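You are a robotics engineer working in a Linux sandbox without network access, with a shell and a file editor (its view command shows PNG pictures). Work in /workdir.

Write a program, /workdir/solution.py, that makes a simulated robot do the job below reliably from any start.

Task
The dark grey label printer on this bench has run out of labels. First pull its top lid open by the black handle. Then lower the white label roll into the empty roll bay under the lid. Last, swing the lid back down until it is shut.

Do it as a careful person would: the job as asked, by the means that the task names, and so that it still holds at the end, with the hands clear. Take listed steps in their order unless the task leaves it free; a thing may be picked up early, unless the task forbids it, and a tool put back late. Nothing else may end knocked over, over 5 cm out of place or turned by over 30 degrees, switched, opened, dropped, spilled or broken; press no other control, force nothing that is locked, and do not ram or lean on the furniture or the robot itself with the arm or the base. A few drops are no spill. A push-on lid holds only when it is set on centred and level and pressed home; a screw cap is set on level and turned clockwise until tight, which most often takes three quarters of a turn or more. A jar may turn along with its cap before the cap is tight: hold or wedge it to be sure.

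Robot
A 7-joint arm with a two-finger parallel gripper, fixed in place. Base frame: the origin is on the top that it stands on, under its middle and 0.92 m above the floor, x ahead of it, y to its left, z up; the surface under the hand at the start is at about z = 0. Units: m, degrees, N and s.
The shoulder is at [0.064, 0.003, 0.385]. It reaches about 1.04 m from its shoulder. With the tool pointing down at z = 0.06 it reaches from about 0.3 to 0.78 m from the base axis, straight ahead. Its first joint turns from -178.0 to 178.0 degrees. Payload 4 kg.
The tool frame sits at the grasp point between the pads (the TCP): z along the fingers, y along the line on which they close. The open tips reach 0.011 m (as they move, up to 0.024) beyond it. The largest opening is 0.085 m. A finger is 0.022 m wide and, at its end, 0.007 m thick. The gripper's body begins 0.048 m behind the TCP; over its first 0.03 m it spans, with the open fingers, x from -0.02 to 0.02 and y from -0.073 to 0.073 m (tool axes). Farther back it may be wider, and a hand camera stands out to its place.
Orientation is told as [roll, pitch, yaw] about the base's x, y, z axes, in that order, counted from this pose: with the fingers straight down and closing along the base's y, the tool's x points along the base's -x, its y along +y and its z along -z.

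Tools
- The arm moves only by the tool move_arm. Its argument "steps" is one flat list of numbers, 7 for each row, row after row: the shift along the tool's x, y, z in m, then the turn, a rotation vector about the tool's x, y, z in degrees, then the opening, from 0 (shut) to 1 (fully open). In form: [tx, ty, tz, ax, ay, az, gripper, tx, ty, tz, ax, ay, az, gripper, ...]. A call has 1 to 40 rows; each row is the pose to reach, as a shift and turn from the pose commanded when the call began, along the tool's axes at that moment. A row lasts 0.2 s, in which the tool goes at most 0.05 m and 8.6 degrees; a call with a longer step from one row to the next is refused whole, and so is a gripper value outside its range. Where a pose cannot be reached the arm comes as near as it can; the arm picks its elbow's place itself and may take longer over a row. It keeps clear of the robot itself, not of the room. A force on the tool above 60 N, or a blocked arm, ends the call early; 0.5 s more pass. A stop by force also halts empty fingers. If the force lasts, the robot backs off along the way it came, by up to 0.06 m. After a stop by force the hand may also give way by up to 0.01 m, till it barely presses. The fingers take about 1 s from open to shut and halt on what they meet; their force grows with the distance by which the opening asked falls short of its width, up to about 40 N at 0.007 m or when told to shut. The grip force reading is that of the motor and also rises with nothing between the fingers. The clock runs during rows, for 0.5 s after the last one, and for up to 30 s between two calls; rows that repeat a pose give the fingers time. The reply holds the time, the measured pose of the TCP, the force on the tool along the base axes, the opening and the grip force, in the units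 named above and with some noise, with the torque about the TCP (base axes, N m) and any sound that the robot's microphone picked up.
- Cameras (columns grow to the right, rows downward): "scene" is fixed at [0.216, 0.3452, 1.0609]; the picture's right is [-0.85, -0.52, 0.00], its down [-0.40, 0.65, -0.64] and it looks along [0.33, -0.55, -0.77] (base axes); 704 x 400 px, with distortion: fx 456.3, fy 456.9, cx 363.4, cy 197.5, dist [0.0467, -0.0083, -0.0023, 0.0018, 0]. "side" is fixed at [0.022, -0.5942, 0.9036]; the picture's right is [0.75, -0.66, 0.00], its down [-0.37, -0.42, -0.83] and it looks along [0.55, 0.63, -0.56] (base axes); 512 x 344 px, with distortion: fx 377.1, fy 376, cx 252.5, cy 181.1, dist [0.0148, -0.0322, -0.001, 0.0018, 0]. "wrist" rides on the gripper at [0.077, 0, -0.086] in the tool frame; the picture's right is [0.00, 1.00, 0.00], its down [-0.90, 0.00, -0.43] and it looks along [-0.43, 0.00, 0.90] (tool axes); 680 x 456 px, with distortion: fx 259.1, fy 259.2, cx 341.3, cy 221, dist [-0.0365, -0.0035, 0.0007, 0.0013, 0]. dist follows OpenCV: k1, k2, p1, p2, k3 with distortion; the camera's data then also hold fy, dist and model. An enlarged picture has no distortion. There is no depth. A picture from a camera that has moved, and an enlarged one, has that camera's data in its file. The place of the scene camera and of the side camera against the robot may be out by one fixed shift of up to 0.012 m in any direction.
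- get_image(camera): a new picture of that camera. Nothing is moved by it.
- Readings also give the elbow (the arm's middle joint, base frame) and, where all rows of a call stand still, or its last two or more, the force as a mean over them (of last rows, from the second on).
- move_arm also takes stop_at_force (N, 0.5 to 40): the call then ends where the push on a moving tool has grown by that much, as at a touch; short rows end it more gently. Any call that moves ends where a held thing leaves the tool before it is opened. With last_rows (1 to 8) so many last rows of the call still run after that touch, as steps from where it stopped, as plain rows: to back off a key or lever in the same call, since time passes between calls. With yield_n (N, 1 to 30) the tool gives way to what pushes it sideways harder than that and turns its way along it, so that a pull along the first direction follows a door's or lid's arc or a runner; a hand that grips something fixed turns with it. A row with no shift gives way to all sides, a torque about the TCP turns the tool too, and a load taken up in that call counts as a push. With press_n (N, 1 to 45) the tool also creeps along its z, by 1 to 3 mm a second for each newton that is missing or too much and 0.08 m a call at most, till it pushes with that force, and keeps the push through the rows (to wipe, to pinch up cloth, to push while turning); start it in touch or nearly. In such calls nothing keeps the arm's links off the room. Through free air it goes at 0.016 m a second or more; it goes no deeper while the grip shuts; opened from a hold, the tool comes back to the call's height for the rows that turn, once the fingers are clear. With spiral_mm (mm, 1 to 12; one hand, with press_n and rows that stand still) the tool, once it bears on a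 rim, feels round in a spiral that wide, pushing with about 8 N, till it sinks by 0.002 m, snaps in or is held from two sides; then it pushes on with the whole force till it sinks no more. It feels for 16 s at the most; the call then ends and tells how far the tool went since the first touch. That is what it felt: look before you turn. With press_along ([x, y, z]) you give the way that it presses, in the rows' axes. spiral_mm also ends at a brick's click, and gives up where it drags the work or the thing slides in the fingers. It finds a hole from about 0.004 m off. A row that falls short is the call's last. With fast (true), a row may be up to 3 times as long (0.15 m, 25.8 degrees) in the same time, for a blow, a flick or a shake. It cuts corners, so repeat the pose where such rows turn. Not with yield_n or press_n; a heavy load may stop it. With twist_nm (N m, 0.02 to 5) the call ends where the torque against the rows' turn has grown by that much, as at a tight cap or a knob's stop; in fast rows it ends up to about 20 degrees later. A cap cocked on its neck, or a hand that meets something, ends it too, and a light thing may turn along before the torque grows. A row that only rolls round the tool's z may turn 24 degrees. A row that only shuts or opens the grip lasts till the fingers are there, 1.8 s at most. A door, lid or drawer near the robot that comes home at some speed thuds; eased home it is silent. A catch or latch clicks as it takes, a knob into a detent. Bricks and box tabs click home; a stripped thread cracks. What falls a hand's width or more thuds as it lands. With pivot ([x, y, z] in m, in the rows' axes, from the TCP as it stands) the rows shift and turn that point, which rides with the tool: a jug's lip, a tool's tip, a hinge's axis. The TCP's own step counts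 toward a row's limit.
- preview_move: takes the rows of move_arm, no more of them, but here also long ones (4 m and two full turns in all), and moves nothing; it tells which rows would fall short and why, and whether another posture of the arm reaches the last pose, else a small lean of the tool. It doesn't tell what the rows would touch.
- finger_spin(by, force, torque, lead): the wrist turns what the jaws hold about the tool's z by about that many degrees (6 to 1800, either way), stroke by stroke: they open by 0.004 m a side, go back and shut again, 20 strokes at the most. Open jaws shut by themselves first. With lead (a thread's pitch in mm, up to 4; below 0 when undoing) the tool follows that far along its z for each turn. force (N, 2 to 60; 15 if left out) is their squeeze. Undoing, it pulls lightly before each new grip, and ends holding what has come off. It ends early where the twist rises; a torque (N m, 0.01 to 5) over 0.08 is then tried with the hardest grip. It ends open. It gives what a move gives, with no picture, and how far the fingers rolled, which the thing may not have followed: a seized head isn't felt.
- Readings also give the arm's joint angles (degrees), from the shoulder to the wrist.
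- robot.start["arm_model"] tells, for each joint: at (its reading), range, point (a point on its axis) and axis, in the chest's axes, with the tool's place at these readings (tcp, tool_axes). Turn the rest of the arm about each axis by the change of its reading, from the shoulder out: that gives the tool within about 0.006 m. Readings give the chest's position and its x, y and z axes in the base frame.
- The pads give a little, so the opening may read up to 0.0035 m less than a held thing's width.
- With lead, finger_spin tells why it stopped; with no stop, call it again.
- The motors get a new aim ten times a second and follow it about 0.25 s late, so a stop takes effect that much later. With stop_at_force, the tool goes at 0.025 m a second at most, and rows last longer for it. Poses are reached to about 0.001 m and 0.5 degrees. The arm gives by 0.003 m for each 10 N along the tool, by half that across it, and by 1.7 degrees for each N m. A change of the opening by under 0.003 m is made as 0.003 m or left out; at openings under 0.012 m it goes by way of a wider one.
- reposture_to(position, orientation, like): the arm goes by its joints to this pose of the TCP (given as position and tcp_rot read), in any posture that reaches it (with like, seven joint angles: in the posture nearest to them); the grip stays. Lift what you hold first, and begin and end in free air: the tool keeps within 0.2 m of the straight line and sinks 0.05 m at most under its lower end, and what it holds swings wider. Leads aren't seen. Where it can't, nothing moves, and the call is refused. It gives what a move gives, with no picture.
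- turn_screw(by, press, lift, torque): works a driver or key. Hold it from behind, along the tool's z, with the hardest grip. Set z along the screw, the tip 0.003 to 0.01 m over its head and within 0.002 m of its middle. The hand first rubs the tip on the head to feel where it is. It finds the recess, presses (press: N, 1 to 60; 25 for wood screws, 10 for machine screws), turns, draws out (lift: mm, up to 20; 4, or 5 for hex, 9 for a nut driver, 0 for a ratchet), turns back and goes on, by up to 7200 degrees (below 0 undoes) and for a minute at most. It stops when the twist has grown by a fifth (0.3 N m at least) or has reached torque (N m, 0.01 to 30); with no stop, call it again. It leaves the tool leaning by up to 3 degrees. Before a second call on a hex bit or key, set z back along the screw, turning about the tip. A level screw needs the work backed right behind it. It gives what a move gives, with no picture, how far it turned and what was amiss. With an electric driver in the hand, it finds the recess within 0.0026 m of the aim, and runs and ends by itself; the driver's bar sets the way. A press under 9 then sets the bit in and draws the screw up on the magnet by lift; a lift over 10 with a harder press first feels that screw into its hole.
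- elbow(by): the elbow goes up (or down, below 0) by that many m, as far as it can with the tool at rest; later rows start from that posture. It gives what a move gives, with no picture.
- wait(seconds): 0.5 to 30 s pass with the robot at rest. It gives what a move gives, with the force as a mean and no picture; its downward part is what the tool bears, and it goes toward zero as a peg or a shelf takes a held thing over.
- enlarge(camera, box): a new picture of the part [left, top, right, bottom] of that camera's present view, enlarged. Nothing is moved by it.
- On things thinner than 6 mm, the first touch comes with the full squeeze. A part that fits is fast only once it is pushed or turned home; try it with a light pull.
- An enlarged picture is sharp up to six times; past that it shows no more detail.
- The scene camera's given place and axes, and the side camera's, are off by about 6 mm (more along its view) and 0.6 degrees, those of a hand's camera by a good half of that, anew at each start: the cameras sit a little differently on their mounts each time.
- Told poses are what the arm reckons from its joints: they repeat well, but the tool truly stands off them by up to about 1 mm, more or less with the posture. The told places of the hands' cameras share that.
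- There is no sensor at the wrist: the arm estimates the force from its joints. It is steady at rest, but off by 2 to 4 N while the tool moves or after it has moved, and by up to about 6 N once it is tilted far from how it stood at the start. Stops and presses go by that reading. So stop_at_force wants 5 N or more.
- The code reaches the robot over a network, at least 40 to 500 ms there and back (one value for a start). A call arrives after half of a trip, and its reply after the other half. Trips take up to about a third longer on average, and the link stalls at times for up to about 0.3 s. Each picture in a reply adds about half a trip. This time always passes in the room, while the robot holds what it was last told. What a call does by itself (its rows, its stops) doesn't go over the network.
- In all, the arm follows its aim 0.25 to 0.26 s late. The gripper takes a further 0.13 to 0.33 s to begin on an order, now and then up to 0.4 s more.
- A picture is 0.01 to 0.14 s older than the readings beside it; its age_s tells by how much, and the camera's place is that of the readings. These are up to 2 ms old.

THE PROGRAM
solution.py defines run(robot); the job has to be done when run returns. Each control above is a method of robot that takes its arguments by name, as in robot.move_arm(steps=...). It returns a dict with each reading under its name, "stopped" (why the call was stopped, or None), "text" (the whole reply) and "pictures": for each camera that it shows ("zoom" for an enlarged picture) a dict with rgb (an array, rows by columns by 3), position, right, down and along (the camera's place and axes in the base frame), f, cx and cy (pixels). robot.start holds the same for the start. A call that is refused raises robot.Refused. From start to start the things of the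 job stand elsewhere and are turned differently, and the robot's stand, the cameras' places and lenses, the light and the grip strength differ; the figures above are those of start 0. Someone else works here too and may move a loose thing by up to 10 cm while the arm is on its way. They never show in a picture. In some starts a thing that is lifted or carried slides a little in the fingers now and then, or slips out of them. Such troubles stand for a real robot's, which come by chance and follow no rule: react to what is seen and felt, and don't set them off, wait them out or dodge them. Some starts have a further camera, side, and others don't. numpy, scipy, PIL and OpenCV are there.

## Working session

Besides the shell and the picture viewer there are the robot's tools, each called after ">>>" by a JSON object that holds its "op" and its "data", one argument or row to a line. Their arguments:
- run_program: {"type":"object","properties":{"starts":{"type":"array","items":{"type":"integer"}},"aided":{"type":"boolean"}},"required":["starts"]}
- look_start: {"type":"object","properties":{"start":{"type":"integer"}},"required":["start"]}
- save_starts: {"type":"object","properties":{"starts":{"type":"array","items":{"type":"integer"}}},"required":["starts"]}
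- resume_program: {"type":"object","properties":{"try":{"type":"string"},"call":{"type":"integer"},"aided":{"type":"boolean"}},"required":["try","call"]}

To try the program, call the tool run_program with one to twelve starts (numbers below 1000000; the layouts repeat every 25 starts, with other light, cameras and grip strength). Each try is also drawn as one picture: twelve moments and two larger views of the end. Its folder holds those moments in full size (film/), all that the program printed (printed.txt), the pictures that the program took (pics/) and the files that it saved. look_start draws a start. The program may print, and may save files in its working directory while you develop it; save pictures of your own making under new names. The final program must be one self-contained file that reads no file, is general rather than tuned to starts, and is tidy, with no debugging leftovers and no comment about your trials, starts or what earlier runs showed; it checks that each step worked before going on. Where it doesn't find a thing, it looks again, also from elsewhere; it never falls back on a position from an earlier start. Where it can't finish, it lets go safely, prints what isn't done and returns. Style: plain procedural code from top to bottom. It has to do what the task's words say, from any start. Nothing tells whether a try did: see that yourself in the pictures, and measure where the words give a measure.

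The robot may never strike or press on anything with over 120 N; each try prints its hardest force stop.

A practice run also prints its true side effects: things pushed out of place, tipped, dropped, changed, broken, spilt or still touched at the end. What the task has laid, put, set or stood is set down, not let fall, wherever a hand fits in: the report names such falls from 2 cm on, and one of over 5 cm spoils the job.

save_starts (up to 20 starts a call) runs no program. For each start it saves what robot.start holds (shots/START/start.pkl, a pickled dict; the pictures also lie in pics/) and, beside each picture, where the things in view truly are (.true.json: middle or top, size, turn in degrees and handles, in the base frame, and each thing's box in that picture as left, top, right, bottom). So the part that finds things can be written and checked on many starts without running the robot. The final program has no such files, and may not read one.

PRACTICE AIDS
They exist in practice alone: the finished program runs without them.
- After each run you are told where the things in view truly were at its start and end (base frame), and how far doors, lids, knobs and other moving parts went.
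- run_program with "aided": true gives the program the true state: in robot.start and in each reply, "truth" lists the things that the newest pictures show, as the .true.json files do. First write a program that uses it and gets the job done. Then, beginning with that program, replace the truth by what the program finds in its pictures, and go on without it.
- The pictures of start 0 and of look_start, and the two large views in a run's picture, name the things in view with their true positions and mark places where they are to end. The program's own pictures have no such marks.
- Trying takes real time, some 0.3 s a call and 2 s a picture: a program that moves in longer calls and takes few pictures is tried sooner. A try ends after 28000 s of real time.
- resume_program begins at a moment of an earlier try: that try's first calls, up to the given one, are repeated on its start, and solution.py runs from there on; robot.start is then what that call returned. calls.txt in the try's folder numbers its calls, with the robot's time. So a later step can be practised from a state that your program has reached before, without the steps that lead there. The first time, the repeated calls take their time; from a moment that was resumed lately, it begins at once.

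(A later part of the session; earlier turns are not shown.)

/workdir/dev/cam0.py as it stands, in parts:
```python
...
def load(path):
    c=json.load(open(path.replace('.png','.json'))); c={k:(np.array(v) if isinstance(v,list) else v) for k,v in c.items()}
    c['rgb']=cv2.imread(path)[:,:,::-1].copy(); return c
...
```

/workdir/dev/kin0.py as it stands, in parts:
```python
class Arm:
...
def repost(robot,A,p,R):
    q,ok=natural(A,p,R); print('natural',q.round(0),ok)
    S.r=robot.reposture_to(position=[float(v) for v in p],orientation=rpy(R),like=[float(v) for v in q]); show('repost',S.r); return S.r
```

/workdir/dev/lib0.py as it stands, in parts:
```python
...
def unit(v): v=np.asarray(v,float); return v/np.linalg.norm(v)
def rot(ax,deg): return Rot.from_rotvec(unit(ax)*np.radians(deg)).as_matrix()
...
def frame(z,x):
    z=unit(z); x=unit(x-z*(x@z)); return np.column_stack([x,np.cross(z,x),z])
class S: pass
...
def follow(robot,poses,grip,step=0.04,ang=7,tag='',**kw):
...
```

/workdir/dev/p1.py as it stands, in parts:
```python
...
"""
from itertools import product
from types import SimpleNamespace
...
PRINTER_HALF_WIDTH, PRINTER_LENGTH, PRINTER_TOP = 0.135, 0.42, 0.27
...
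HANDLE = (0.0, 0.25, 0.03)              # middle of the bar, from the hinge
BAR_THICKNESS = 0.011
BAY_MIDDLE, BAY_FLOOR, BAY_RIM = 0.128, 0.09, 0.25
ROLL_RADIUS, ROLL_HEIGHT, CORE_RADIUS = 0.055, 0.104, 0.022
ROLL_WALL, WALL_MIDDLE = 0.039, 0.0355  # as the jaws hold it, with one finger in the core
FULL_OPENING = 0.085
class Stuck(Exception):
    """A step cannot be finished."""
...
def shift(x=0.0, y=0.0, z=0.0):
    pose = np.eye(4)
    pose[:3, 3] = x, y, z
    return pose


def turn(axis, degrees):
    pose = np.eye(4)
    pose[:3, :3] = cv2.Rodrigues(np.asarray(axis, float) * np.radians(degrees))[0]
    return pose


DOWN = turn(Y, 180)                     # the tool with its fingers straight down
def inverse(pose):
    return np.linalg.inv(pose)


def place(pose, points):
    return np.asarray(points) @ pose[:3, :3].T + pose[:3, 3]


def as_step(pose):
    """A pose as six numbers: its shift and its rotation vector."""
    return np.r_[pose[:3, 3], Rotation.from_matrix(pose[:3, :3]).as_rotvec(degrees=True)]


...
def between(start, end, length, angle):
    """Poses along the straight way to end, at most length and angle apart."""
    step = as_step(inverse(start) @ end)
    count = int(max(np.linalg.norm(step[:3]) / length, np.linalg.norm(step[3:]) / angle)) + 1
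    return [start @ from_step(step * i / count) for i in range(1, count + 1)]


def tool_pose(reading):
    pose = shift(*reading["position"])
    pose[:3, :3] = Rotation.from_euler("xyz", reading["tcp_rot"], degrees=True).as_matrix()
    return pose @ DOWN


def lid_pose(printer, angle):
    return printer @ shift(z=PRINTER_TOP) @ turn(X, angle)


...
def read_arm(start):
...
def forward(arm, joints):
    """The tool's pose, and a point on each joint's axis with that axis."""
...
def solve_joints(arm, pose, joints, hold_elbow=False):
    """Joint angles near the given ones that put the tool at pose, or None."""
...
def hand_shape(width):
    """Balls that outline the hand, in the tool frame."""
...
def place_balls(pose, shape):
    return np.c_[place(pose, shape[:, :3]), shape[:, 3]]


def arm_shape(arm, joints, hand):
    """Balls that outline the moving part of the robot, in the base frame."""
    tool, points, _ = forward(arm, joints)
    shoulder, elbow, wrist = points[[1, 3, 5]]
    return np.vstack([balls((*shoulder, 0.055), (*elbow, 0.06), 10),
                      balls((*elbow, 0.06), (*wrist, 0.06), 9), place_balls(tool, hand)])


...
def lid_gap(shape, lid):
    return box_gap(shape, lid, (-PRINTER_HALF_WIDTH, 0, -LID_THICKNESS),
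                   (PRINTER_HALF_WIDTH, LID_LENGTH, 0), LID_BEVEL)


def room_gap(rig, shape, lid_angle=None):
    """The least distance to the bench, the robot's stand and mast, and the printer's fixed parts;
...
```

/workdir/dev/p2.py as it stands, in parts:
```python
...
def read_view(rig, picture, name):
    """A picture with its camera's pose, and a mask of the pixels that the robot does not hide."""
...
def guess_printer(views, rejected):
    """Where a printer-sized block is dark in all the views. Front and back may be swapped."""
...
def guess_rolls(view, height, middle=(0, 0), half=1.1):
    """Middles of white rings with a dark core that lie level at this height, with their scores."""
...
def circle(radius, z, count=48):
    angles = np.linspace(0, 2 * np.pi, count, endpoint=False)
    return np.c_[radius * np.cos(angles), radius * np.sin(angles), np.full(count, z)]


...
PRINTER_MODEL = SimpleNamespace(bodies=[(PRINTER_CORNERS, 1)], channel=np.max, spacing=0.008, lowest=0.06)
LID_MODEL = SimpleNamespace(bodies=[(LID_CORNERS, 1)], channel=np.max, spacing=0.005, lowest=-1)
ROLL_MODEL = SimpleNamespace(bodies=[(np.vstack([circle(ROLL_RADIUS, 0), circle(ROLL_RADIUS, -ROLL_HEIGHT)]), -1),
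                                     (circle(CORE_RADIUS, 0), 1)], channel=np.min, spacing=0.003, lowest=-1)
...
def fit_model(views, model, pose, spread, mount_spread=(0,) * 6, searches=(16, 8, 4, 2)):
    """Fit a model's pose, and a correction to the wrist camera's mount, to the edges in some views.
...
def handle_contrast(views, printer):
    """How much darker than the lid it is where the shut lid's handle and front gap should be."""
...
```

```bash
cd /workdir; cat > dev/p3.py <<'E'
# ---------------------------------------------------------------- planning

def allowed(rig, joints, hand, margin):
    """Whether a posture lies within the joints' ranges and keeps clear of the known room."""
    return (joints is not None and np.all(joints > rig.arm.low) and np.all(joints < rig.arm.high)
            and room_gap(rig, arm_shape(rig.arm, joints, hand), rig.lid) > margin)


def postures(rig, pose, hand, margin):
    """Allowed postures for a tool pose, the most upright elbow first."""
    wrist = place(pose, (0, 0, -0.31)) - rig.arm.points[1]
    if np.linalg.norm(wrist) > 0.74:
        return
    for elbow in (0, 25, -25, 50, -50):
        joints = np.array([np.degrees(np.arctan2(wrist[1], wrist[0])), 25, elbow, 70, 0, 60, 0])
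        seen_from_tool = inverse(forward(rig.arm, joints)[0]) @ pose
        joints[6] = -np.degrees(np.arctan2(seen_from_tool[1, 0], seen_from_tool[0, 0]))
        joints = solve_joints(rig.arm, pose, joints, hold_elbow=True)
        if joints is not None and allowed(rig, (joints + 180) % 360 - 180, hand, margin):
            yield (joints + 180) % 360 - 180


def follow_joints(rig, joints, poses, margin):
    """The last posture after following the poses, or None if the arm's links can't. The hand isn't checked."""
    for pose in poses:
        joints = solve_joints(rig.arm, pose, joints)
        if not allowed(rig, joints, np.array([(0, 0, -0.25, 0.05)]), margin):
            return None
    return joints


def find_route(rig, start, goal, hand):
    """Postures to pass on the way to the goal so that the arm keeps clear, or None."""
    ends = [arm_shape(rig.arm, joints, hand) for joints in (start, goal)]
    end_gaps = [room_gap(rig, shape, rig.lid) for shape in ends]
    checked = {}

    def clear(a, b):
        if (key := (tuple(a), tuple(b))) not in checked:
            checked[key] = all(keeps_off(arm_shape(rig.arm, joints, hand))
                               for joints in np.linspace(a, b, int(np.abs(b - a).max() / 2) + 2))
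        return checked[key]

    def keeps_off(shape):
        near_ends = [gap - 0.003 + 0.12 * np.linalg.norm(shape[-1] - end[-1]) for gap, end in zip(end_gaps, ends)]
        return room_gap(rig, shape, rig.lid) > min(0.04, *near_ends)

    raised = [np.array([near[0] + swing, shoulder, 0, elbow, 0, 180 - shoulder - elbow, near[6]])
              for near in (start, goal) for swing in (0, 25, -25)
              for shoulder, elbow in ((-5, 85), (5, 62), (15, 75), (25, 45))]
    raised += [near + (0, -lift, 0, 0, 0, 0, 0) for near in (start, goal) for lift in (6, 15)]
    routes = [[goal]] + [[a, goal] for a in raised] + [[a, b, goal] for a, b in product(raised, repeat=2)]
    routes.sort(key=lambda route: np.linalg.norm(np.diff([start] + route, axis=0), axis=1).sum() + 20 * len(route))
    return next((route for route in routes if all(clear(a, b) for a, b in zip([start] + route, route))), None)


# ---------------------------------------------------------------- moving

def take_reading(rig, reply, aim):
    """Note a reply and the pose now commanded. Tells whether the call ran to its end."""
    rig.now = reply
    done = not reply["stopped"] and not any(key.startswith("out of reach") for key in reply)
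    rig.aim = aim if done else tool_pose(reply)
    return done


def move(rig, poses, width=None, speed=0.15, **options):
    """Move the tool along straight lines through the poses. Tells whether it got to the last."""
    rig.width = rig.width if width is None else width
    path = [rig.aim]
    for pose in poses:
        path += between(path[-1], pose, 0.2 * speed, 6)
    for first in range(1, len(path), 40):
        part = path[first:first + 40]
        rows = [np.r_[as_step(inverse(rig.aim) @ pose), rig.width / FULL_OPENING] for pose in part]
        if not take_reading(rig, rig.robot.move_arm(steps=np.ravel(rows).tolist(), **options), part[-1]):
            return False
    return True


def set_jaws(rig, width):
    """Open or shut the jaws where they are. Gives the opening reached."""
    move(rig, [rig.aim], width)
    return rig.now["opening"]


def carried_shape(rig):
    """The hand, with the roll if it holds it."""
    hand = hand_shape(rig.now["opening"])
    if rig.held is None:
        return hand
    rims = [np.c_[circle(ROLL_RADIUS, z, 16), np.zeros(16)] for z in np.linspace(0, -ROLL_HEIGHT, 7)]
    return np.vstack([place_balls(rig.held, np.vstack(rims)), hand])


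def travel(rig, pose, goal):
    """Go by the joints to a pose in the given posture, round what is in the way. Tells whether it got there."""
    joints = np.array(rig.now["joint angles"])
    route = find_route(rig, joints, goal, carried_shape(rig))
    if route is None:
        return False
    for target in route:
        count = int(np.abs((target - joints) / (45, 35, 45, 45, 60, 60, 120)).max()) + 1
        for joints in np.linspace(joints, target, count + 1)[1:]:
            aim = pose if np.allclose(joints, goal) else forward(rig.arm, joints)[0]
            angles = Rotation.from_matrix((aim @ DOWN)[:3, :3]).as_euler("xyz", degrees=True)
            try:
                reply = rig.robot.reposture_to(position=aim[:3, 3].tolist(), orientation=angles.tolist(),
                                               like=joints.tolist())
            except rig.robot.Refused:
                return False
            if not take_reading(rig, reply, aim):
                return False
    return True


def look(rig, camera="wrist"):
    if camera == "wrist":
        rig.now = rig.robot.wait(seconds=0.5)
    return read_view(rig, rig.robot.get_image(camera=camera)["pictures"][camera], camera)


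def look_at(rig, target, distance, headings):
    """A view of the target from about this far above it, with the hand turned to one of the headings."""
    outward = target[:2] - rig.arm.points[0, :2]
    sideways = np.array([outward[1], -outward[0], 0]) / np.linalg.norm(outward)
    sight = np.array([-0.14, 0, 0.99])
    for lean, farther, heading in product((0, 12, 24, 40), (0, 0.08, 0.16), headings):
        spot = (0.077, 0, -0.086) + (distance + farther) * sight
        pose = shift(*target) @ turn(sideways, lean) @ turn(Z, heading) @ DOWN @ shift(*-spot)
        joints = next(postures(rig, pose, hand_shape(FULL_OPENING), 0.03), None)
        if joints is not None and travel(rig, pose, joints):
            return look(rig)
    return None


def heading_of(pose):
    return np.degrees(np.arctan2(pose[1, 0], pose[0, 0]))


def present_headings(rig):
    """All headings of the hand, those nearest to the present one first."""
    return heading_of(rig.aim @ DOWN) + np.array([0, 45, -45, 90, -90, 135, -135, 180])


def look_around(rig):
    """Views from the fixed cameras, and then from the wrist, high over one part of the bench after another."""
    for camera in rig.fixed_cameras:
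        yield look(rig, camera)
    yield look(rig)
    for bearing in (0, -45, -90, -135, 45, 90):
        joints = np.array([bearing, 0, 0, 55, 0, 105, 0.0])
        if travel(rig, forward(rig.arm, joints)[0], joints):
            yield look(rig)
            for camera in rig.fixed_cameras:
                yield look(rig, camera)


E
cat > dev/p4.py <<'E'
# ---------------------------------------------------------------- the printer

def find_printer(rig):
    """Measure where the printer stands, and with it how the wrist camera truly sits on the hand."""
    views = [read_view(rig, picture, name) for name, picture in rig.robot.start["pictures"].items()]
    more_views, rejected = look_around(rig), []
    for _ in range(4):
        rig.printer = guess = guess_printer(views, rejected)
        middle = place(guess, (0, PRINTER_LENGTH / 2, PRINTER_TOP))
        close = [look_at(rig, middle, distance, heading_of(guess) + side + np.array([0, 20, -20]))
                 for side, distance in ((0, 0.4), (90, 0.3), (180, 0.36), (270, 0.26))]
        close = [view for view in close if view is not None]
        if len(close) >= 3:
            ends = [guess, guess @ shift(y=PRINTER_LENGTH) @ turn(Z, 180)]
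            fits = [fit_model(close, PRINTER_MODEL, end, (0.02, 0.02, 0.001, 0, 0, 5), (0.004,) * 3 + (0.4,) * 3,
                              (30, 16, 8, 4, 2)) for end in ends]
            contrasts = [handle_contrast(close, printer) for printer, _, _ in fits]
            printer, mount, share = fits[np.argmax(contrasts)]
            if share > 0.7 and max(contrasts) - min(contrasts) > 0.1:
                rig.printer, rig.mount = printer, mount
                return
        again = guess_printer(views + close, rejected)
        if np.linalg.norm(place(again, (0, PRINTER_LENGTH / 2, PRINTER_TOP)) - middle) < 0.02:
            rejected.append(middle)
        views += close + list(islice(more_views, 6))
    raise Stuck("the printer was not found")


def measure_lid(rig, view, expected):
    """The lid's angle in a view, sought from the expected one outward; None if its outline isn't there."""
    for angle in sorted(np.r_[expected, 20:101:8], key=lambda a: abs(a - expected)):
        lid, _, share = fit_model([view], LID_MODEL, lid_pose(rig.printer, angle), (0, 0, 0, 5, 0, 0))
        if share > 0.5:
            return as_step(inverse(rig.printer) @ lid)[3]
    return None


# ---------------------------------------------------------------- the lid

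SHUT_LEAN, BAR_BEYOND_TCP, BAR_OPENING = -30, 0.012, 0.021


def bar_grip(rig, swing, angle):
    """The tool's pose on the handle at a lid angle. The hand rolls round the bar toward the lid's
    front edge as the lid rises, and is tilted along the bar, to keep within the arm's reach."""
    lean = np.interp(angle, (0, swing.top), (SHUT_LEAN, swing.lean))
    return (lid_pose(rig.printer, angle) @ shift(*HANDLE) @ turn(X, lean) @ turn(Y, swing.tilt)
            @ turn(Z, swing.side) @ DOWN @ shift(z=-BAR_BEYOND_TCP))


def bar_exit(rig, swing, angle):
    """Poses from the grip on the bar to clear of the lid."""
    grip = bar_grip(rig, swing, angle)
    away = grip @ shift(z=-0.06 / np.cos(np.radians(swing.tilt)))
    tips = place(away, (0, 0, 0.024))
    tip_over = shift(*tips) @ turn(rig.printer[:3, 0], -swing.tip_over * (angle > 30)) @ shift(*-tips)
    return [grip, grip @ shift(z=-0.02), tip_over @ away]


def bar_arc(rig, swing, start, end, step):
    return [bar_grip(rig, swing, angle) for angle in np.linspace(start, end, int(abs(end - start) / step) + 2)]


def plan_swing(rig):
    """The way to hold the handle that opens the lid widest, with the posture to begin in."""
    hand, begin = hand_shape(BAR_OPENING), rig.lid
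    try:
        for top, tilt, lean, side, tip_over in product(range(92, 60, -2), (0, 15, -15, 30, -30, 45, -45),
                                                       range(-55, -95, -5), (0, 180), (0, 15)):
            swing = SimpleNamespace(top=top, tilt=tilt, lean=lean, side=side, tip_over=tip_over)
            way_out, way_in = bar_exit(rig, swing, top), bar_exit(rig, swing, begin)[::-1]
            if any(np.linalg.norm(place(pose, (0, 0, -0.31)) - rig.arm.points[1]) > 0.735 for pose in way_out):
                continue
            if not all(lid_gap(place_balls(pose, hand), lid_pose(rig.printer, angle)) > 0.0005
                       and room_gap(rig, place_balls(pose, hand)) > 0.004
                       for angle, poses in ((top, way_out), (begin, way_in)) for pose in poses):
                continue
            rig.lid = begin
            for swing.joints in list(postures(rig, way_in[0], hand, 0.01)):
                joints = swing.joints
                for rig.lid in np.linspace(begin, top, 10):
                    if joints is not None:
                        joints = follow_joints(rig, joints, [bar_grip(rig, swing, rig.lid)], 0.02)
                if joints is not None and follow_joints(rig, joints, way_out, 0.02) is not None:
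                    return swing
    finally:
        rig.lid = begin
    raise Stuck("the handle's way is out of reach")


def holds_bar(rig):
    return abs(rig.now["opening"] - BAR_THICKNESS) < 0.004 and rig.now["finger_force"] > 10


def take_handle(rig):
    """From the end of the way out, close the jaws on the handle's bar. Tells whether they hold it."""
    way_out = bar_exit(rig, rig.swing, rig.lid)
    if move(rig, way_out[-1:], BAR_OPENING) and move(rig, way_out[1::-1], stop_at_force=12):
        set_jaws(rig, 0)
        if holds_bar(rig):
            return True
    leave_handle(rig)
    return False


def leave_handle(rig):
    set_jaws(rig, BAR_OPENING)
    move(rig, bar_exit(rig, rig.swing, rig.lid)[1:], speed=0.06)


def swing_lid(rig, end, speed):
    """Take the held handle along its arc, and note the angle that it got to."""
    move(rig, bar_arc(rig, rig.swing, rig.lid, end, 2), speed=speed)
    _, y, z = place(inverse(lid_pose(rig.printer, 0)) @ tool_pose(rig.now), (0, 0, BAR_BEYOND_TCP))
    rig.lid = np.degrees(np.arctan2(z, y) - np.arctan2(HANDLE[2], HANDLE[1]))


def open_lid(rig):
    for _ in range(3):
        rig.swing = plan_swing(rig)
        set_jaws(rig, BAR_OPENING)
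        if not (travel(rig, bar_exit(rig, rig.swing, rig.lid)[-1], rig.swing.joints) and take_handle(rig)):
            continue
        swing_lid(rig, rig.swing.top, 0.06)
        leave_handle(rig)
        rig.swing.joints = np.array(rig.now["joint angles"])
        rig.lid = measure_lid(rig, look(rig), rig.lid) or 0.0
        if rig.lid > rig.swing.top - 5:
            return
    raise Stuck("the lid did not come open")


def lid_is_shut(rig):
    """Whether the handle and the outline show where they do on a shut lid."""
    view = look_at(rig, place(rig.printer, (0, 0.2, PRINTER_TOP)), 0.3, present_headings(rig))
    return view is not None and handle_contrast([view], rig.printer) > 0.15


def shut_lid(rig):
    for _ in range(3):
        set_jaws(rig, BAR_OPENING)
        if not travel(rig, bar_exit(rig, rig.swing, rig.lid)[-1], rig.swing.joints):
            continue
        rig.lid = measure_lid(rig, look(rig), rig.lid) or rig.lid
        if not take_handle(rig):
            continue
        swing_lid(rig, 5, 0.06)
        move(rig, bar_arc(rig, rig.swing, 5, -0.6, 0.5), speed=0.02)
        rig.lid = 0.0
        leave_handle(rig)
        if lid_is_shut(rig):
            return
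    raise Stuck("the lid did not shut")


# ---------------------------------------------------------------- the roll

GRIP_DEPTH, ROLL_OPENING = 0.01, 0.056


def roll_grip(finger, tilt=0.0):
    """The tool's pose in the roll's frame: one finger in the core, the other outside toward +y."""
    return shift(0, WALL_MIDDLE, -GRIP_DEPTH) @ turn(X, -tilt) @ turn(Z, finger) @ DOWN


def spot_roll(rig, view, near=(0, 0), within=1.1):
    """The top of the standing roll that shows best in a view, roughly; or None."""
    found = [(score, top) for score, top in guess_rolls(view, ROLL_HEIGHT, near, within) if score > 0.55]
    return max(found, key=lambda pair: pair[0])[1] if found else None


def measure_roll(rig, view, near):
    """The pose of the standing roll near a place, or None."""
    top = spot_roll(rig, view, near, 0.25)
    roll, _, share = fit_model([view], ROLL_MODEL, shift(*(near if top is None else top)), (0.01, 0.01, 0.002, 0, 0, 0))
    return roll if share > 0.6 else None


def find_roll(rig):
    for view in look_around(rig):
        top = spot_roll(rig, view)
        close = None if top is None else look_at(rig, top, 0.25, present_headings(rig))
        roll = None if close is None else measure_roll(rig, close, top)
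        if roll is not None:
            return roll
    raise Stuck("the roll was not found")


def over_bay(rig, height):
    """The roll's pose in line with the bay, with its foot at this height."""
    return rig.printer @ shift(0, BAY_MIDDLE, height + ROLL_HEIGHT)


def bay_posture(rig, grip):
    """A posture over the bay from which the roll can be lowered in this grip, or None."""
    way = [over_bay(rig, height) @ grip for height in np.linspace(PRINTER_TOP + 0.035, BAY_FLOOR, 5)]
    return next((joints for joints in postures(rig, way[0], hand_shape(ROLL_WALL), 0.008)
                 if follow_joints(rig, joints, way, 0.008) is not None), None)


def plan_pick(rig, roll):
    """The turned roll frame, the finger for the core, the tilt and the posture with which to take the roll."""
    hand = hand_shape(ROLL_OPENING)
    fingers = [finger for finger in (0, 180) if bay_posture(rig, roll_grip(finger)) is not None]
    for tilt in (0, 6, 12, 18, 25):
        options = []
        for heading, finger in product(range(0, 360, 15), fingers):
            turned = roll @ turn(Z, heading)
            way = [turned @ shift(z=rise) @ roll_grip(finger, tilt) for rise in (0.055, 0.025, 0)]
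            gap = min(room_gap(rig, place_balls(pose, hand), rig.lid) for pose in way)
            joints = next(postures(rig, way[0], hand, 0.008), None) if gap > 0.006 else None
            if joints is not None and follow_joints(rig, joints, way, 0.008) is not None:
                cost = abs(joints[2]) + 0.1 * abs(joints[6]) - 2000 * min(gap, 0.04)
                options.append((cost, turned, finger, tilt, joints))
        if options:
            return min(options, key=lambda option: option[0])[1:]
    raise Stuck("the roll is out of reach")


def holds_roll(rig):
    return abs(rig.now["opening"] - ROLL_WALL) < 0.008 and rig.now["finger_force"] > 10


def measure_held(rig):
    """Look how the roll sits in the hand. Tells whether it is still there."""
    view = look(rig)
    tool = tool_pose(rig.now)
    roll, _, share = fit_model([view], ROLL_MODEL, tool @ rig.held, (0.005, 0.005, 0.008, 6, 6, 0))
    if not holds_roll(rig):
        rig.held = None
    elif share > 0.5:
        rig.held = inverse(tool) @ roll
    return rig.held is not None


def pick_roll(rig):
    """Find the roll, take it by its wall and lift it a little. Tells whether it is held."""
    set_jaws(rig, ROLL_OPENING)
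    roll = find_roll(rig)
    for _ in range(4):
        turned, finger, tilt, joints = plan_pick(rig, roll)
        grip = roll_grip(finger, tilt)
        if not travel(rig, turned @ shift(z=0.055) @ grip, joints):
            return False
        roll = measure_roll(rig, look(rig), roll[:3, 3])
        if roll is None:
            return False
        if np.linalg.norm(roll[:3, 3] - turned[:3, 3]) < 0.008:
            break
    else:
        return False
    turned[:3, 3] = roll[:3, 3]
    above = turned @ shift(z=0.055) @ grip
    if move(rig, [turned @ shift(z=0.04) @ grip]) and move(rig, [turned @ grip], stop_at_force=8):
        set_jaws(rig, 0)
    if not holds_roll(rig):
        set_jaws(rig, ROLL_OPENING)
        move(rig, [above], speed=0.06)
        return False
    rig.held, rig.home = inverse(roll_grip(finger)), turned
    move(rig, [above], speed=0.06)
    return measure_held(rig)


def lower_roll(rig):
    """Carry the roll over the bay, stand it on the bay's floor and let go. Tells whether that worked."""
    grip = inverse(rig.held)
    joints = bay_posture(rig, grip)
    if joints is None or not travel(rig, over_bay(rig, PRINTER_TOP + 0.035) @ grip, joints) or not measure_held(rig):
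        return False
    grip = inverse(rig.held)
    move(rig, [over_bay(rig, PRINTER_TOP + 0.02) @ grip, over_bay(rig, BAY_RIM + 0.015) @ grip], speed=0.05)
    move(rig, [over_bay(rig, BAY_FLOOR - 0.008) @ grip], stop_at_force=10)
    foot = place(tool_pose(rig.now) @ rig.held, (0, 0, -ROLL_HEIGHT))[2]
    if not holds_roll(rig) or foot > BAY_FLOOR + 0.008:
        move(rig, [over_bay(rig, PRINTER_TOP + 0.035) @ grip], speed=0.06)
        return False
    set_jaws(rig, ROLL_OPENING - 0.003)
    rig.held = None
    move(rig, [shift(z=0.05) @ rig.aim], speed=0.05)
    move(rig, [over_bay(rig, PRINTER_TOP) @ grip])
    return True


def roll_is_in_bay(rig):
    roll, _, share = fit_model([look(rig)], ROLL_MODEL, over_bay(rig, BAY_FLOOR), (0.005, 0.01, 0.01, 0, 0, 0))
    return share > 0.5 and np.linalg.norm(roll[:3, 3] - over_bay(rig, BAY_FLOOR)[:3, 3]) < 0.02


def load_roll(rig):
    for _ in range(6):
        if (rig.held is not None or pick_roll(rig)) and lower_roll(rig) and roll_is_in_bay(rig):
            return
    raise Stuck("the roll did not get into the bay")


# ---------------------------------------------------------------- the job

def run(robot):
    start = robot.start
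    rig = SimpleNamespace(robot=robot, now=start, aim=tool_pose(start), width=FULL_OPENING, arm=read_arm(start),
                          fixed_cameras=[name for name in start["pictures"] if name != "wrist"],
                          mount=np.eye(4), printer=None, lid=0.0, swing=None, held=None, home=None)
    steps = [("find the printer", find_printer), ("open the lid", open_lid),
             ("put the roll in the bay", load_roll), ("shut the lid", shut_lid)]
    for index, (_, step) in enumerate(steps):
        try:
            step(rig)
        except (Stuck, robot.Refused) as reason:
            print(f"Stopped: {reason}. Not done: {', '.join(name for name, _ in steps[index:])}.")
            return
    print("Done: the roll stands in the bay and the lid is shut.")
E
sed -i 's/^from itertools import product/from itertools import islice, product/' dev/p1.py
cat > dev/dbg.py <<'E'


# ======== development tracing (not part of the final program)
import time as _time, functools as _ft
np.set_printoptions(precision=4, suppress=True, linewidth=200)
def _fmt(v):
    if isinstance(v, np.ndarray) and v.shape == (4, 4): return 'pose' + str(as_step(v).round(4))
    if isinstance(v, np.ndarray): return str(v.round(3)) if v.size < 13 else 'arr'
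    if isinstance(v, SimpleNamespace): return 'view' if hasattr(v, 'rgb') else str({k: _fmt(x) for k, x in vars(v).items()})
    if isinstance(v, (tuple, list)): return '(' + ', '.join(_fmt(x) for x in v) + ')'
    if isinstance(v, (float, np.floating)): return f'{v:.3f}'
    return str(v)
def _trace(name):
    fn = globals()[name]
    @_ft.wraps(fn)
    def w(*a, **k):
        t = _time.process_time(); out = fn(*a, **k); t = _time.process_time() - t
        print(f'# {name} -> {_fmt(out)}' + (f' [{t:.1f}s]' if t > 1 else ''))
        if name == 'find_printer': print('#   printer', _fmt(a[0].printer), 'mount', _fmt(a[0].mount))
        if name == 'measure_held' and a[0].held is not None: print('#   held', _fmt(a[0].held @ DOWN))
        return out
    globals()[name] = w
for _n in TRACE: _trace(_n)
class _Robot:
    def __init__(s, r): s.r = r; s.start = r.start; s.Refused = r.Refused; s.n = 0; s.last = {}
    def __getattr__(s, name):
        def call(**k):
            s.n += 1
            try: r = getattr(s.r, name)(**k)
            except s.Refused as e: print(s.n, name, 'REFUSED', e); raise
            msg = f'{s.n} {name[:6]}'
            if 'position' in r and name != 'wait':
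                msg += f" t{r['t']} p{r['position']} r{r['tcp_rot']} F{r['force']} op{r['opening']}/{r['finger_force']} q{[round(v) for v in r['joint angles']]}"
            ex = {a: b for a, b in r.items() if a not in ('t','position','tcp_rot','force','torque','opening','finger_force','joint angles','stopped','text','pictures','elbow','chest position','chest axes','truth','mean force') and 'joints allow' not in a and 'stopped' not in a}
            if r.get('stopped'): msg += ' STOP ' + r['stopped'][:110]
            if ex: msg += ' ' + str(ex)
            for t in r.get('truth') or []:
                key = t['name'].split()[-1]
                val = t['now'] if key == 'lid' else (t['centre'], t['tilt']) if key == 'roll' else None
                if val is not None and s.last.get(key) != val: s.last[key] = val; msg += f' TRUE {key} {val}'
            if name != 'wait' or 'TRUE' in msg: print(msg)
            return r
        return call
_run = run
def run(robot):
    for t in robot.start.get('truth') or []: print('TRUE', {k: v for k, v in t.items() if k in ('name', 'pivot', 'axis', 'centre')})
    _run(_Robot(robot))
    print('\n'.join(['.'*200]*0))
E
cat > dev/mk.sh <<'E'
#!/bin/bash
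cd /workdir
cat dev/p1.py dev/p2.py dev/p3.py dev/p4.py > dev/sol.py
cp dev/sol.py solution.py
if [ "$1" != final ]; then
echo "TRACE='find_printer fit_model handle_contrast measure_lid plan_swing plan_pick spot_roll measure_held roll_is_in_bay lid_is_shut find_route take_handle $EXTRA'.split()" >> solution.py
cat dev/dbg.py >> solution.py
fi
E
chmod +x dev/mk.sh; dev/mk.sh
cat > dev/t2.py <<'E'
import sys,pickle,json,time; sys.path.insert(0,'dev')
from sol import *
np.set_printoptions(precision=0,suppress=True)
def truth(s):
    out={}
    for c in ('wrist','scene','side'):
        try:
            for t in json.load(open(f'shots/{s}/pics/000_{c}.true.json'))['things']: out[t['name'].split()[-1]]=t
        except FileNotFoundError: pass
    return out
def mkrig(s):
    st=pickle.load(open(f'shots/{s}/start.pkl','rb')); T=truth(s); lid=T['lid']
    pr=shift(*lid['pivot'][:2])@turn(Z,np.degrees(np.arctan2(lid['axis'][1],lid['axis'][0])))
    return SimpleNamespace(arm=read_arm(st),now=st,mount=np.eye(4),printer=pr,lid=0.0,held=None),T
if __name__=='__main__':
  for s in map(int,sys.argv[1:]):
    rig,T=mkrig(s); t=time.time()
    sw=plan_swing(rig); print(s,vars(sw),f'{time.time()-t:.1f}s'); rig.lid=sw.top; t=time.time()
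    r=plan_pick(rig,shift(*T['roll']['centre'][:2],0.104)); print('    pick',round(heading_of(r[0])),r[1:],bay_posture(rig,roll_grip(r[1])),f'{time.time()-t:.1f}s')
E
python3 dev/t2.py $(seq 0 12)
```

```text
0 {'top': 92, 'tilt': -30, 'lean': -55, 'side': 180, 'tip_over': 0, 'joints': array([ 27.,  25.,   0.,  98.,  51.,  51., -50.])} 0.1s
    pick 120 (0, 0, array([-16.,  31.,   0., 125.,  -0.,  24., -44.])) [   4.   42.   25.   48.  -16.   93. -166.] 0.2s
1 {'top': 92, 'tilt': -30, 'lean': -55, 'side': 180, 'tip_over': 0, 'joints': array([ 75.,  29.,   0.,  91.,  49.,  56., -50.])} 0.1s
    pick -165 (0, 0, array([-35.,  28.,   0., 135.,   0.,  18.,  50.])) [  60.   48.   50.   43.  -35.   99. -163.] 0.3s
2 {'top': 88, 'tilt': -30, 'lean': -70, 'side': 180, 'tip_over': 15, 'joints': array([ 52.,  11.,   0., 120.,  60.,  35., -46.])} 0.4s
    pick -135 (0, 0, array([  6.,  28.,   0., 135.,  -0.,  18.,  39.])) [  22.   34.    0.   60.    0.   86. -157.] 0.3s
3 {'top': 70, 'tilt': 0, 'lean': -75, 'side': 0, 'tip_over': 15, 'joints': array([ 27.,  -9.,   0., 132., -18.,  30., -59.])} 0.5sTraceback (most recent call last):
  File "/workdir/dev/t2.py", line 19, in <module>
    r=plan_pick(rig,shift(*T['roll']['centre'][:2],0.104)); print('    pick',round(heading_of(r[0])),r[1:],bay_posture(rig,roll_grip(r[1])),f'{time.time()-t:.1f}s')
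  File "/workdir/dev/sol.py", line 768, in plan_pick
    raise Stuck("the roll is out of reach")
sol.Stuck: the roll is out of reach
```

```bash
cd /workdir; cat > dev/e6.py <<'E'
def run(robot):
    S.r=robot.start; A=Arm(robot.start)
    lid=truth(S.r,'lid')
    H=np.array(lid['handles'][0]); P=np.array(lid['pivot']); a=unit(lid['axis']); f=np.cross(Z,a)
    Rd=frame(-Z,a)
    def at(th,psi,tau,back=0.012):
        R=rot(a,th+psi)@rot(f,tau)@Rd
        return P+rot(a,th)@(H-P)-back*R[:,2],R
    repost(robot,A,*at(0,-30,-30,0.1))
    follow(robot,[at(0,-30,-30)],0.3)
    grip(robot,0)
    follow(robot,[at(t,-30-0.6*t,-30) for t in np.arange(3,45.1,3)],0)
    for tau,back in ((0,0.012),(-30,0.012),(-50,0.012),(0,0.017),(-30,0.017)):
        grip(robot,0.2)
        follow(robot,[at(45,-60,tau,back)],0.2)
        grip(robot,0)
        for psi in range(-69,-121,-3):
            r=follow(robot,[at(45,psi,tau,back)],0)
            e=Rot.from_matrix(pose(r)[1]@at(45,psi,tau,back)[1].T).as_rotvec(degrees=True)[0]
            print('RES',tau,back,psi,r['force'],r['torque'],r['opening'],truth(r,'lid')['now'],round(e,1),((pose(r)[0]-at(45,psi,tau,back)[0])*1000).round(1))
            if r['stopped'] or np.linalg.norm(r['force'])>22 or abs(r['torque'][0])>1.3 or r['opening']>0.014: break
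        robot.get_image(camera='wrist')
        follow(robot,[at(45,-60,tau,back)],0)
E
cat dev/lib0.py dev/kin0.py dev/e6.py > solution.py
```

```text
(no output)
```

>>> {"op": "run_program", "data": {
  "starts": [0],
  "aided": true
}}

```text
start 0: the program ran to its end; ended at 77 s after 62 calls; force stops 0; side effects: printer far lid is still touched; picture: runs/007_start0/film.png
truly, at the start (base frame, m): invoice label printer lid middle [0.65, -0.08, 0.261], turned to -0.0 degrees (shut 0.0, open 100.0); label roll middle [0.423, -0.077, 0.052], turned 135.0 degrees
truly, at the end (base frame, m): invoice label printer lid middle [0.65, -0.119, 0.368], turned to 47.6 degrees (shut 0.0, open 100.0); label roll middle [0.423, -0.077, 0.052], turned 135.0 degrees; invoice label printer print button middle [0.65, 0.221, 0.151], slid to -0.0 (shut 0.0, open 0.004)
truly, parts that move: invoice label printer lid turns from 0 (shut) to 100 (open) degrees: -0 at the start, -0 to 47.6 on the way, 47.6 at the end; invoice label printer print button slides from 0 (shut) to 4 (open) mm: -0 at the start, -0 to -0 on the way, -0 at the end; invoice label printer power switch turns from 0 (shut) to 90 (open) degrees: -0 at the start, -0 to -0 on the way, -0 at the end
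 q [13.1, 20.5, -4.3, 88.0, 55.3, 60.7, -29.1] stop None
   extra {"joints allow a turn about the tool's z of": [150.0, -210.0]}
   truth [(' lid', 45.2, [0.65, -0.115, 0.363], None), ('roll', None, [0.423, -0.077, 0.052], 0), ('tton', -0.0, [0.65, 0.221, 0.151], None), ('itch', -0.0, [0.712, 0.228, 0.151], None)]
RES -30 0.017 -87 [-10.7, -0.9, -1.4] [-0.06, -0.53, -0.36] 0.01 45.2 0.0 [-0.4  0.2  1.2]
 | t 74.0 p [0.6408, -0.0532, 0.4789] rot [49.0, 20.8, -157.8] F [-11.2, 1.0, -0.5] T [0.03, -0.45, -0.51] op 0.01 39.7 q [15.0, 21.4, -3.6, 88.8, 58.4, 62.0, -31.3] stop None
   extra {"joints allow a turn about the tool's z of": [150.0, -210.0]}
   truth [(' lid', 45.1, [0.65, -0.115, 0.363], None), ('roll', None, [0.423, -0.077, 0.052], 0), ('tton', -0.0, [0.65, 0.221, 0.151], None), ('itch', -0.0, [0.712, 0.228, 0.151], None)]
RES -30 0.017 -90 [-11.2, 1.0, -0.5] [0.03, -0.45, -0.51] 0.01 45.1 0.1 [-0.7  0.8  0.5]
 | t 74.8 p [0.6414, -0.0505, 0.4769] rot [50.1, 19.7, -157.5] F [-11.4, 2.3, -1.0] T [0.87, -0.02, -0.4] op 0.01 40.0 q [15.9, 22.2, -3.5, 88.5, 59.2, 63.2, -31.5] stop None
   extra {"joints allow a turn about the tool's z of": [150.0, -210.0]}
   truth [(' lid', 44.4, [0.65, -0.114, 0.362], None), ('roll', None, [0.423, -0.077, 0.052], 0), ('tton', -0.0, [0.65, 0.221, 0.151], None), ('itch', -0.0, [0.712, 0.228, 0.151], None)]
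RES -30 0.017 -93 [-11.4, 2.3, -1.0] [0.87, -0.02, -0.4] 0.01 44.4 1.8 [-0.1  3.  -0.9]
 | t 75.6 p [0.6416, -0.0463, 0.4739] rot [52.0, 18.1, -156.9] F [-10.8, 8.5, -1.6] T [2.13, 0.55, -1.08] op 0.0104 39.6 q [17.5, 23.4, -3.0, 88.2, 60.6, 65.0, -32.0] stop None
   extra {"joints allow a turn about the tool's z of": [140.0, -210.0]}
   truth [(' lid', 43.3, [0.65, -0.112, 0.36], None), ('roll', None, [0.423, -0.077, 0.052], 0), ('tton', -0.0, [0.65, 0.221, 0.151], None), ('itch', -0.0, [0.712, 0.228, 0.151], None)]
RES -30 0.017 -96 [-10.8, 8.5, -1.6] [2.13, 0.55, -1.08] 0.0104 43.3 2.5 [ 0.1  6.7 -3.4]
 | t 77.3 p [0.6414, -0.0681, 0.4883] rot [22.9, 29.7, -168.0] F [-13.4, 4.4, -3.9] T [-0.43, -0.53, -0.3] op 0.01 39.3 q [-4.3, 15.5, -9.3, 84.8, 27.8, 50.8, -10.3] stop None
   extra {"joints allow a turn about the tool's z of": [230.0, -200.0]}
   truth [(' lid', 47.6, [0.65, -0.119, 0.368], None), ('roll', None, [0.423, -0.077, 0.052], 0), (' bay', None, {'name': 'invoice label printer roll bay', 'top': [0.65, -0.092, 0.09], 'size': [0.12, 0.132], 'yaw': 180.0}, None), ('tton', -0.0, [0.65, 0.221, 0.151], None)]
```

```bash
cd /workdir; grep RES $(ls -d runs/* | tail -1)/printed.txt | cut -c5-
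```

```text
0 0.012 -69 [2.2, 1.3, -0.9] [0.35, 0.29, -0.57] 0.01 45.1 0.1 [ 0.   0.5 -0.8]
0 0.012 -72 [1.6, 2.1, -1.5] [0.07, -0.39, -0.58] 0.01 45.3 0.1 [ 0.  -0.2 -0.1]
0 0.012 -75 [2.3, 1.6, -1.7] [0.14, -0.09, -0.61] 0.01 45.4 -0.2 [ 0.  -0.5  0.3]
0 0.012 -78 [1.5, 0.4, -0.4] [0.14, -0.3, -0.47] 0.01 45.4 -0.1 [ 0.  -0.4  0.5]
0 0.012 -81 [1.3, -0.2, 0.2] [0.3, -0.25, -0.43] 0.01 45.4 -0.1 [ 0.  -0.4  0.5]
0 0.012 -84 [3.1, -1.7, -0.2] [0.11, -0.37, -0.35] 0.01 45.3 0.3 [ 0.  -0.7  0.4]
0 0.012 -87 [0.4, -2.2, 0.6] [0.28, -0.35, -0.45] 0.01 45.2 -0.2 [-0.1 -0.2 -0.1]
0 0.012 -90 [3.1, -2.6, -1.6] [0.08, -0.34, -0.48] 0.01 45.0 0.1 [ 0.1  0.5 -0.9]
0 0.012 -93 [0.3, -0.9, -2.6] [0.0, -0.33, -0.48] 0.01 45.0 -0.1 [ 0.   0.3 -0.6]
0 0.012 -96 [-0.9, -2.8, -3.2] [0.91, -0.87, -0.18] 0.01 45.4 1.8 [-0.1 -0.9  1. ]
0 0.012 -99 [-0.4, 0.7, -7.1] [2.47, -0.58, -0.55] 0.01 43.9 2.9 [-0.2  4.2 -2.9]
-30 0.012 -69 [-3.7, 1.1, -1.1] [-0.03, -0.3, -0.42] 0.01 44.9 0.4 [-0.2  0.6 -0.9]
-30 0.012 -72 [-3.4, 1.3, -0.3] [0.18, -0.04, -0.55] 0.01 45.0 0.1 [-0.2  0.2 -0.1]
-30 0.012 -75 [-4.7, -0.5, -0.3] [0.26, 0.06, -0.45] 0.01 45.2 -0.2 [-0.2 -0.2  0.3]
-30 0.012 -78 [-5.4, 0.1, -1.0] [0.19, -0.06, -0.48] 0.01 45.3 0.3 [-0.1 -0.4  0.6]
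-30 0.012 -81 [-3.6, 0.4, 0.3] [0.33, 0.2, -0.43] 0.01 45.3 -0.0 [-0.2 -0.4  0.5]
-30 0.012 -84 [-5.0, 0.8, 0.0] [1.08, -0.19, -0.96] 0.01 44.5 1.6 [-0.1  2.  -1.2]
-30 0.012 -87 [-5.0, 5.5, -4.0] [1.97, 0.14, -1.06] 0.0104 43.4 2.7 [ 0.   6.1 -4. ]
-50 0.012 -69 [4.3, -1.1, -2.6] [-0.03, -0.58, -0.6] 0.01 45.5 -0.1 [ 1.5 -1.5  1.6]
-50 0.012 -72 [9.1, -0.1, -2.4] [0.23, -0.64, -0.45] 0.01 43.9 0.6 [ 1.5  3.7 -2.2]
-50 0.012 -75 [13.5, 2.7, -2.1] [1.4, 0.24, -0.73] 0.0104 43.4 2.2 [ 1.4  5.4 -3.4]
0 0.017 -69 [-14.8, -1.5, -5.2] [0.1, -0.08, -0.75] 0.01 44.8 0.2 [-5.5  1.2 -2.7]
0 0.017 -72 [-26.6, -0.2, -6.8] [0.16, 0.28, -0.68] 0.01 44.9 0.0 [-5.2  0.7 -2.1]
-30 0.017 -69 [-2.9, -0.6, -2.1] [-0.12, -0.18, -0.26] 0.01 44.8 0.8 [-0.4  0.7 -1.3]
-30 0.017 -72 [-4.3, 0.3, -3.3] [-0.02, -0.44, -0.2] 0.01 45.0 -0.1 [-0.4  0.4 -0.6]
-30 0.017 -75 [-5.8, 1.2, -2.0] [0.04, -0.2, -0.3] 0.01 45.1 0.1 [-0.3 -0.2 -0. ]
-30 0.017 -78 [-6.1, 0.6, -1.0] [-0.05, -0.48, -0.39] 0.01 45.2 -0.2 [-0.4 -0.4  0.4]
-30 0.017 -81 [-7.5, -0.6, -1.9] [-0.06, -0.22, -0.27] 0.01 45.3 0.4 [-0.3 -0.4  0.8]
-30 0.017 -84 [-8.3, -2.0, -1.6] [0.08, -0.46, -0.09] 0.01 45.3 -0.2 [-0.5 -0.1  0.8]
-30 0.017 -87 [-10.7, -0.9, -1.4] [-0.06, -0.53, -0.36] 0.01 45.2 0.0 [-0.4  0.2  1.2]
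-30 0.017 -90 [-11.2, 1.0, -0.5] [0.03, -0.45, -0.51] 0.01 45.1 0.1 [-0.7  0.8  0.5]
-30 0.017 -93 [-11.4, 2.3, -1.0] [0.87, -0.02, -0.4] 0.01 44.4 1.8 [-0.1  3.  -0.9]
-30 0.017 -96 [-10.8, 8.5, -1.6] [2.13, 0.55, -1.08] 0.0104 43.3 2.5 [ 0.1  6.7 -3.4]
```

```bash
cd /workdir; cat > dev/t3.py <<'E'
import sys; sys.path.insert(0,'dev')
from sol import *
rig=SimpleNamespace(printer=np.eye(4))
for tau,back,obs in ((0,0.012,-93.5),(30,0.012,-81.5),(50,0.012,-70),(30,0.017,-90.5),(0,0.016,0),(15,0.016,0),(30,0.016,0),(45,0.016,0)):
  out=[]
  for w in (0.010,0.016,0.021):
    for psi in np.arange(-50,-120,-0.5):
        p=shift(*HANDLE)@turn(X,psi)@turn(Y,tau)@DOWN@shift(z=-back)
        if lid_gap(place_balls(p,hand_shape(w)),np.eye(4))<0: break
    out.append(psi)
  print(tau,back,obs,out)
E
python3 dev/t3.py
```

```text
0 0.012 -93.5 [np.float64(-90.0), np.float64(-85.5), np.float64(-81.0)]
30 0.012 -81.5 [np.float64(-83.5), np.float64(-78.5), np.float64(-74.0)]
50 0.012 -70 [np.float64(-73.0), np.float64(-68.5), np.float64(-65.0)]
30 0.017 -90.5 [np.float64(-87.0), np.float64(-82.0), np.float64(-78.0)]
0 0.016 0 [np.float64(-93.5), np.float64(-88.0), np.float64(-83.5)]
15 0.016 0 [np.float64(-90.5), np.float64(-85.5), np.float64(-82.0)]
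30 0.016 0 [np.float64(-86.0), np.float64(-81.0), np.float64(-77.0)]
45 0.016 0 [np.float64(-79.0), np.float64(-74.5), np.float64(-71.0)]
```

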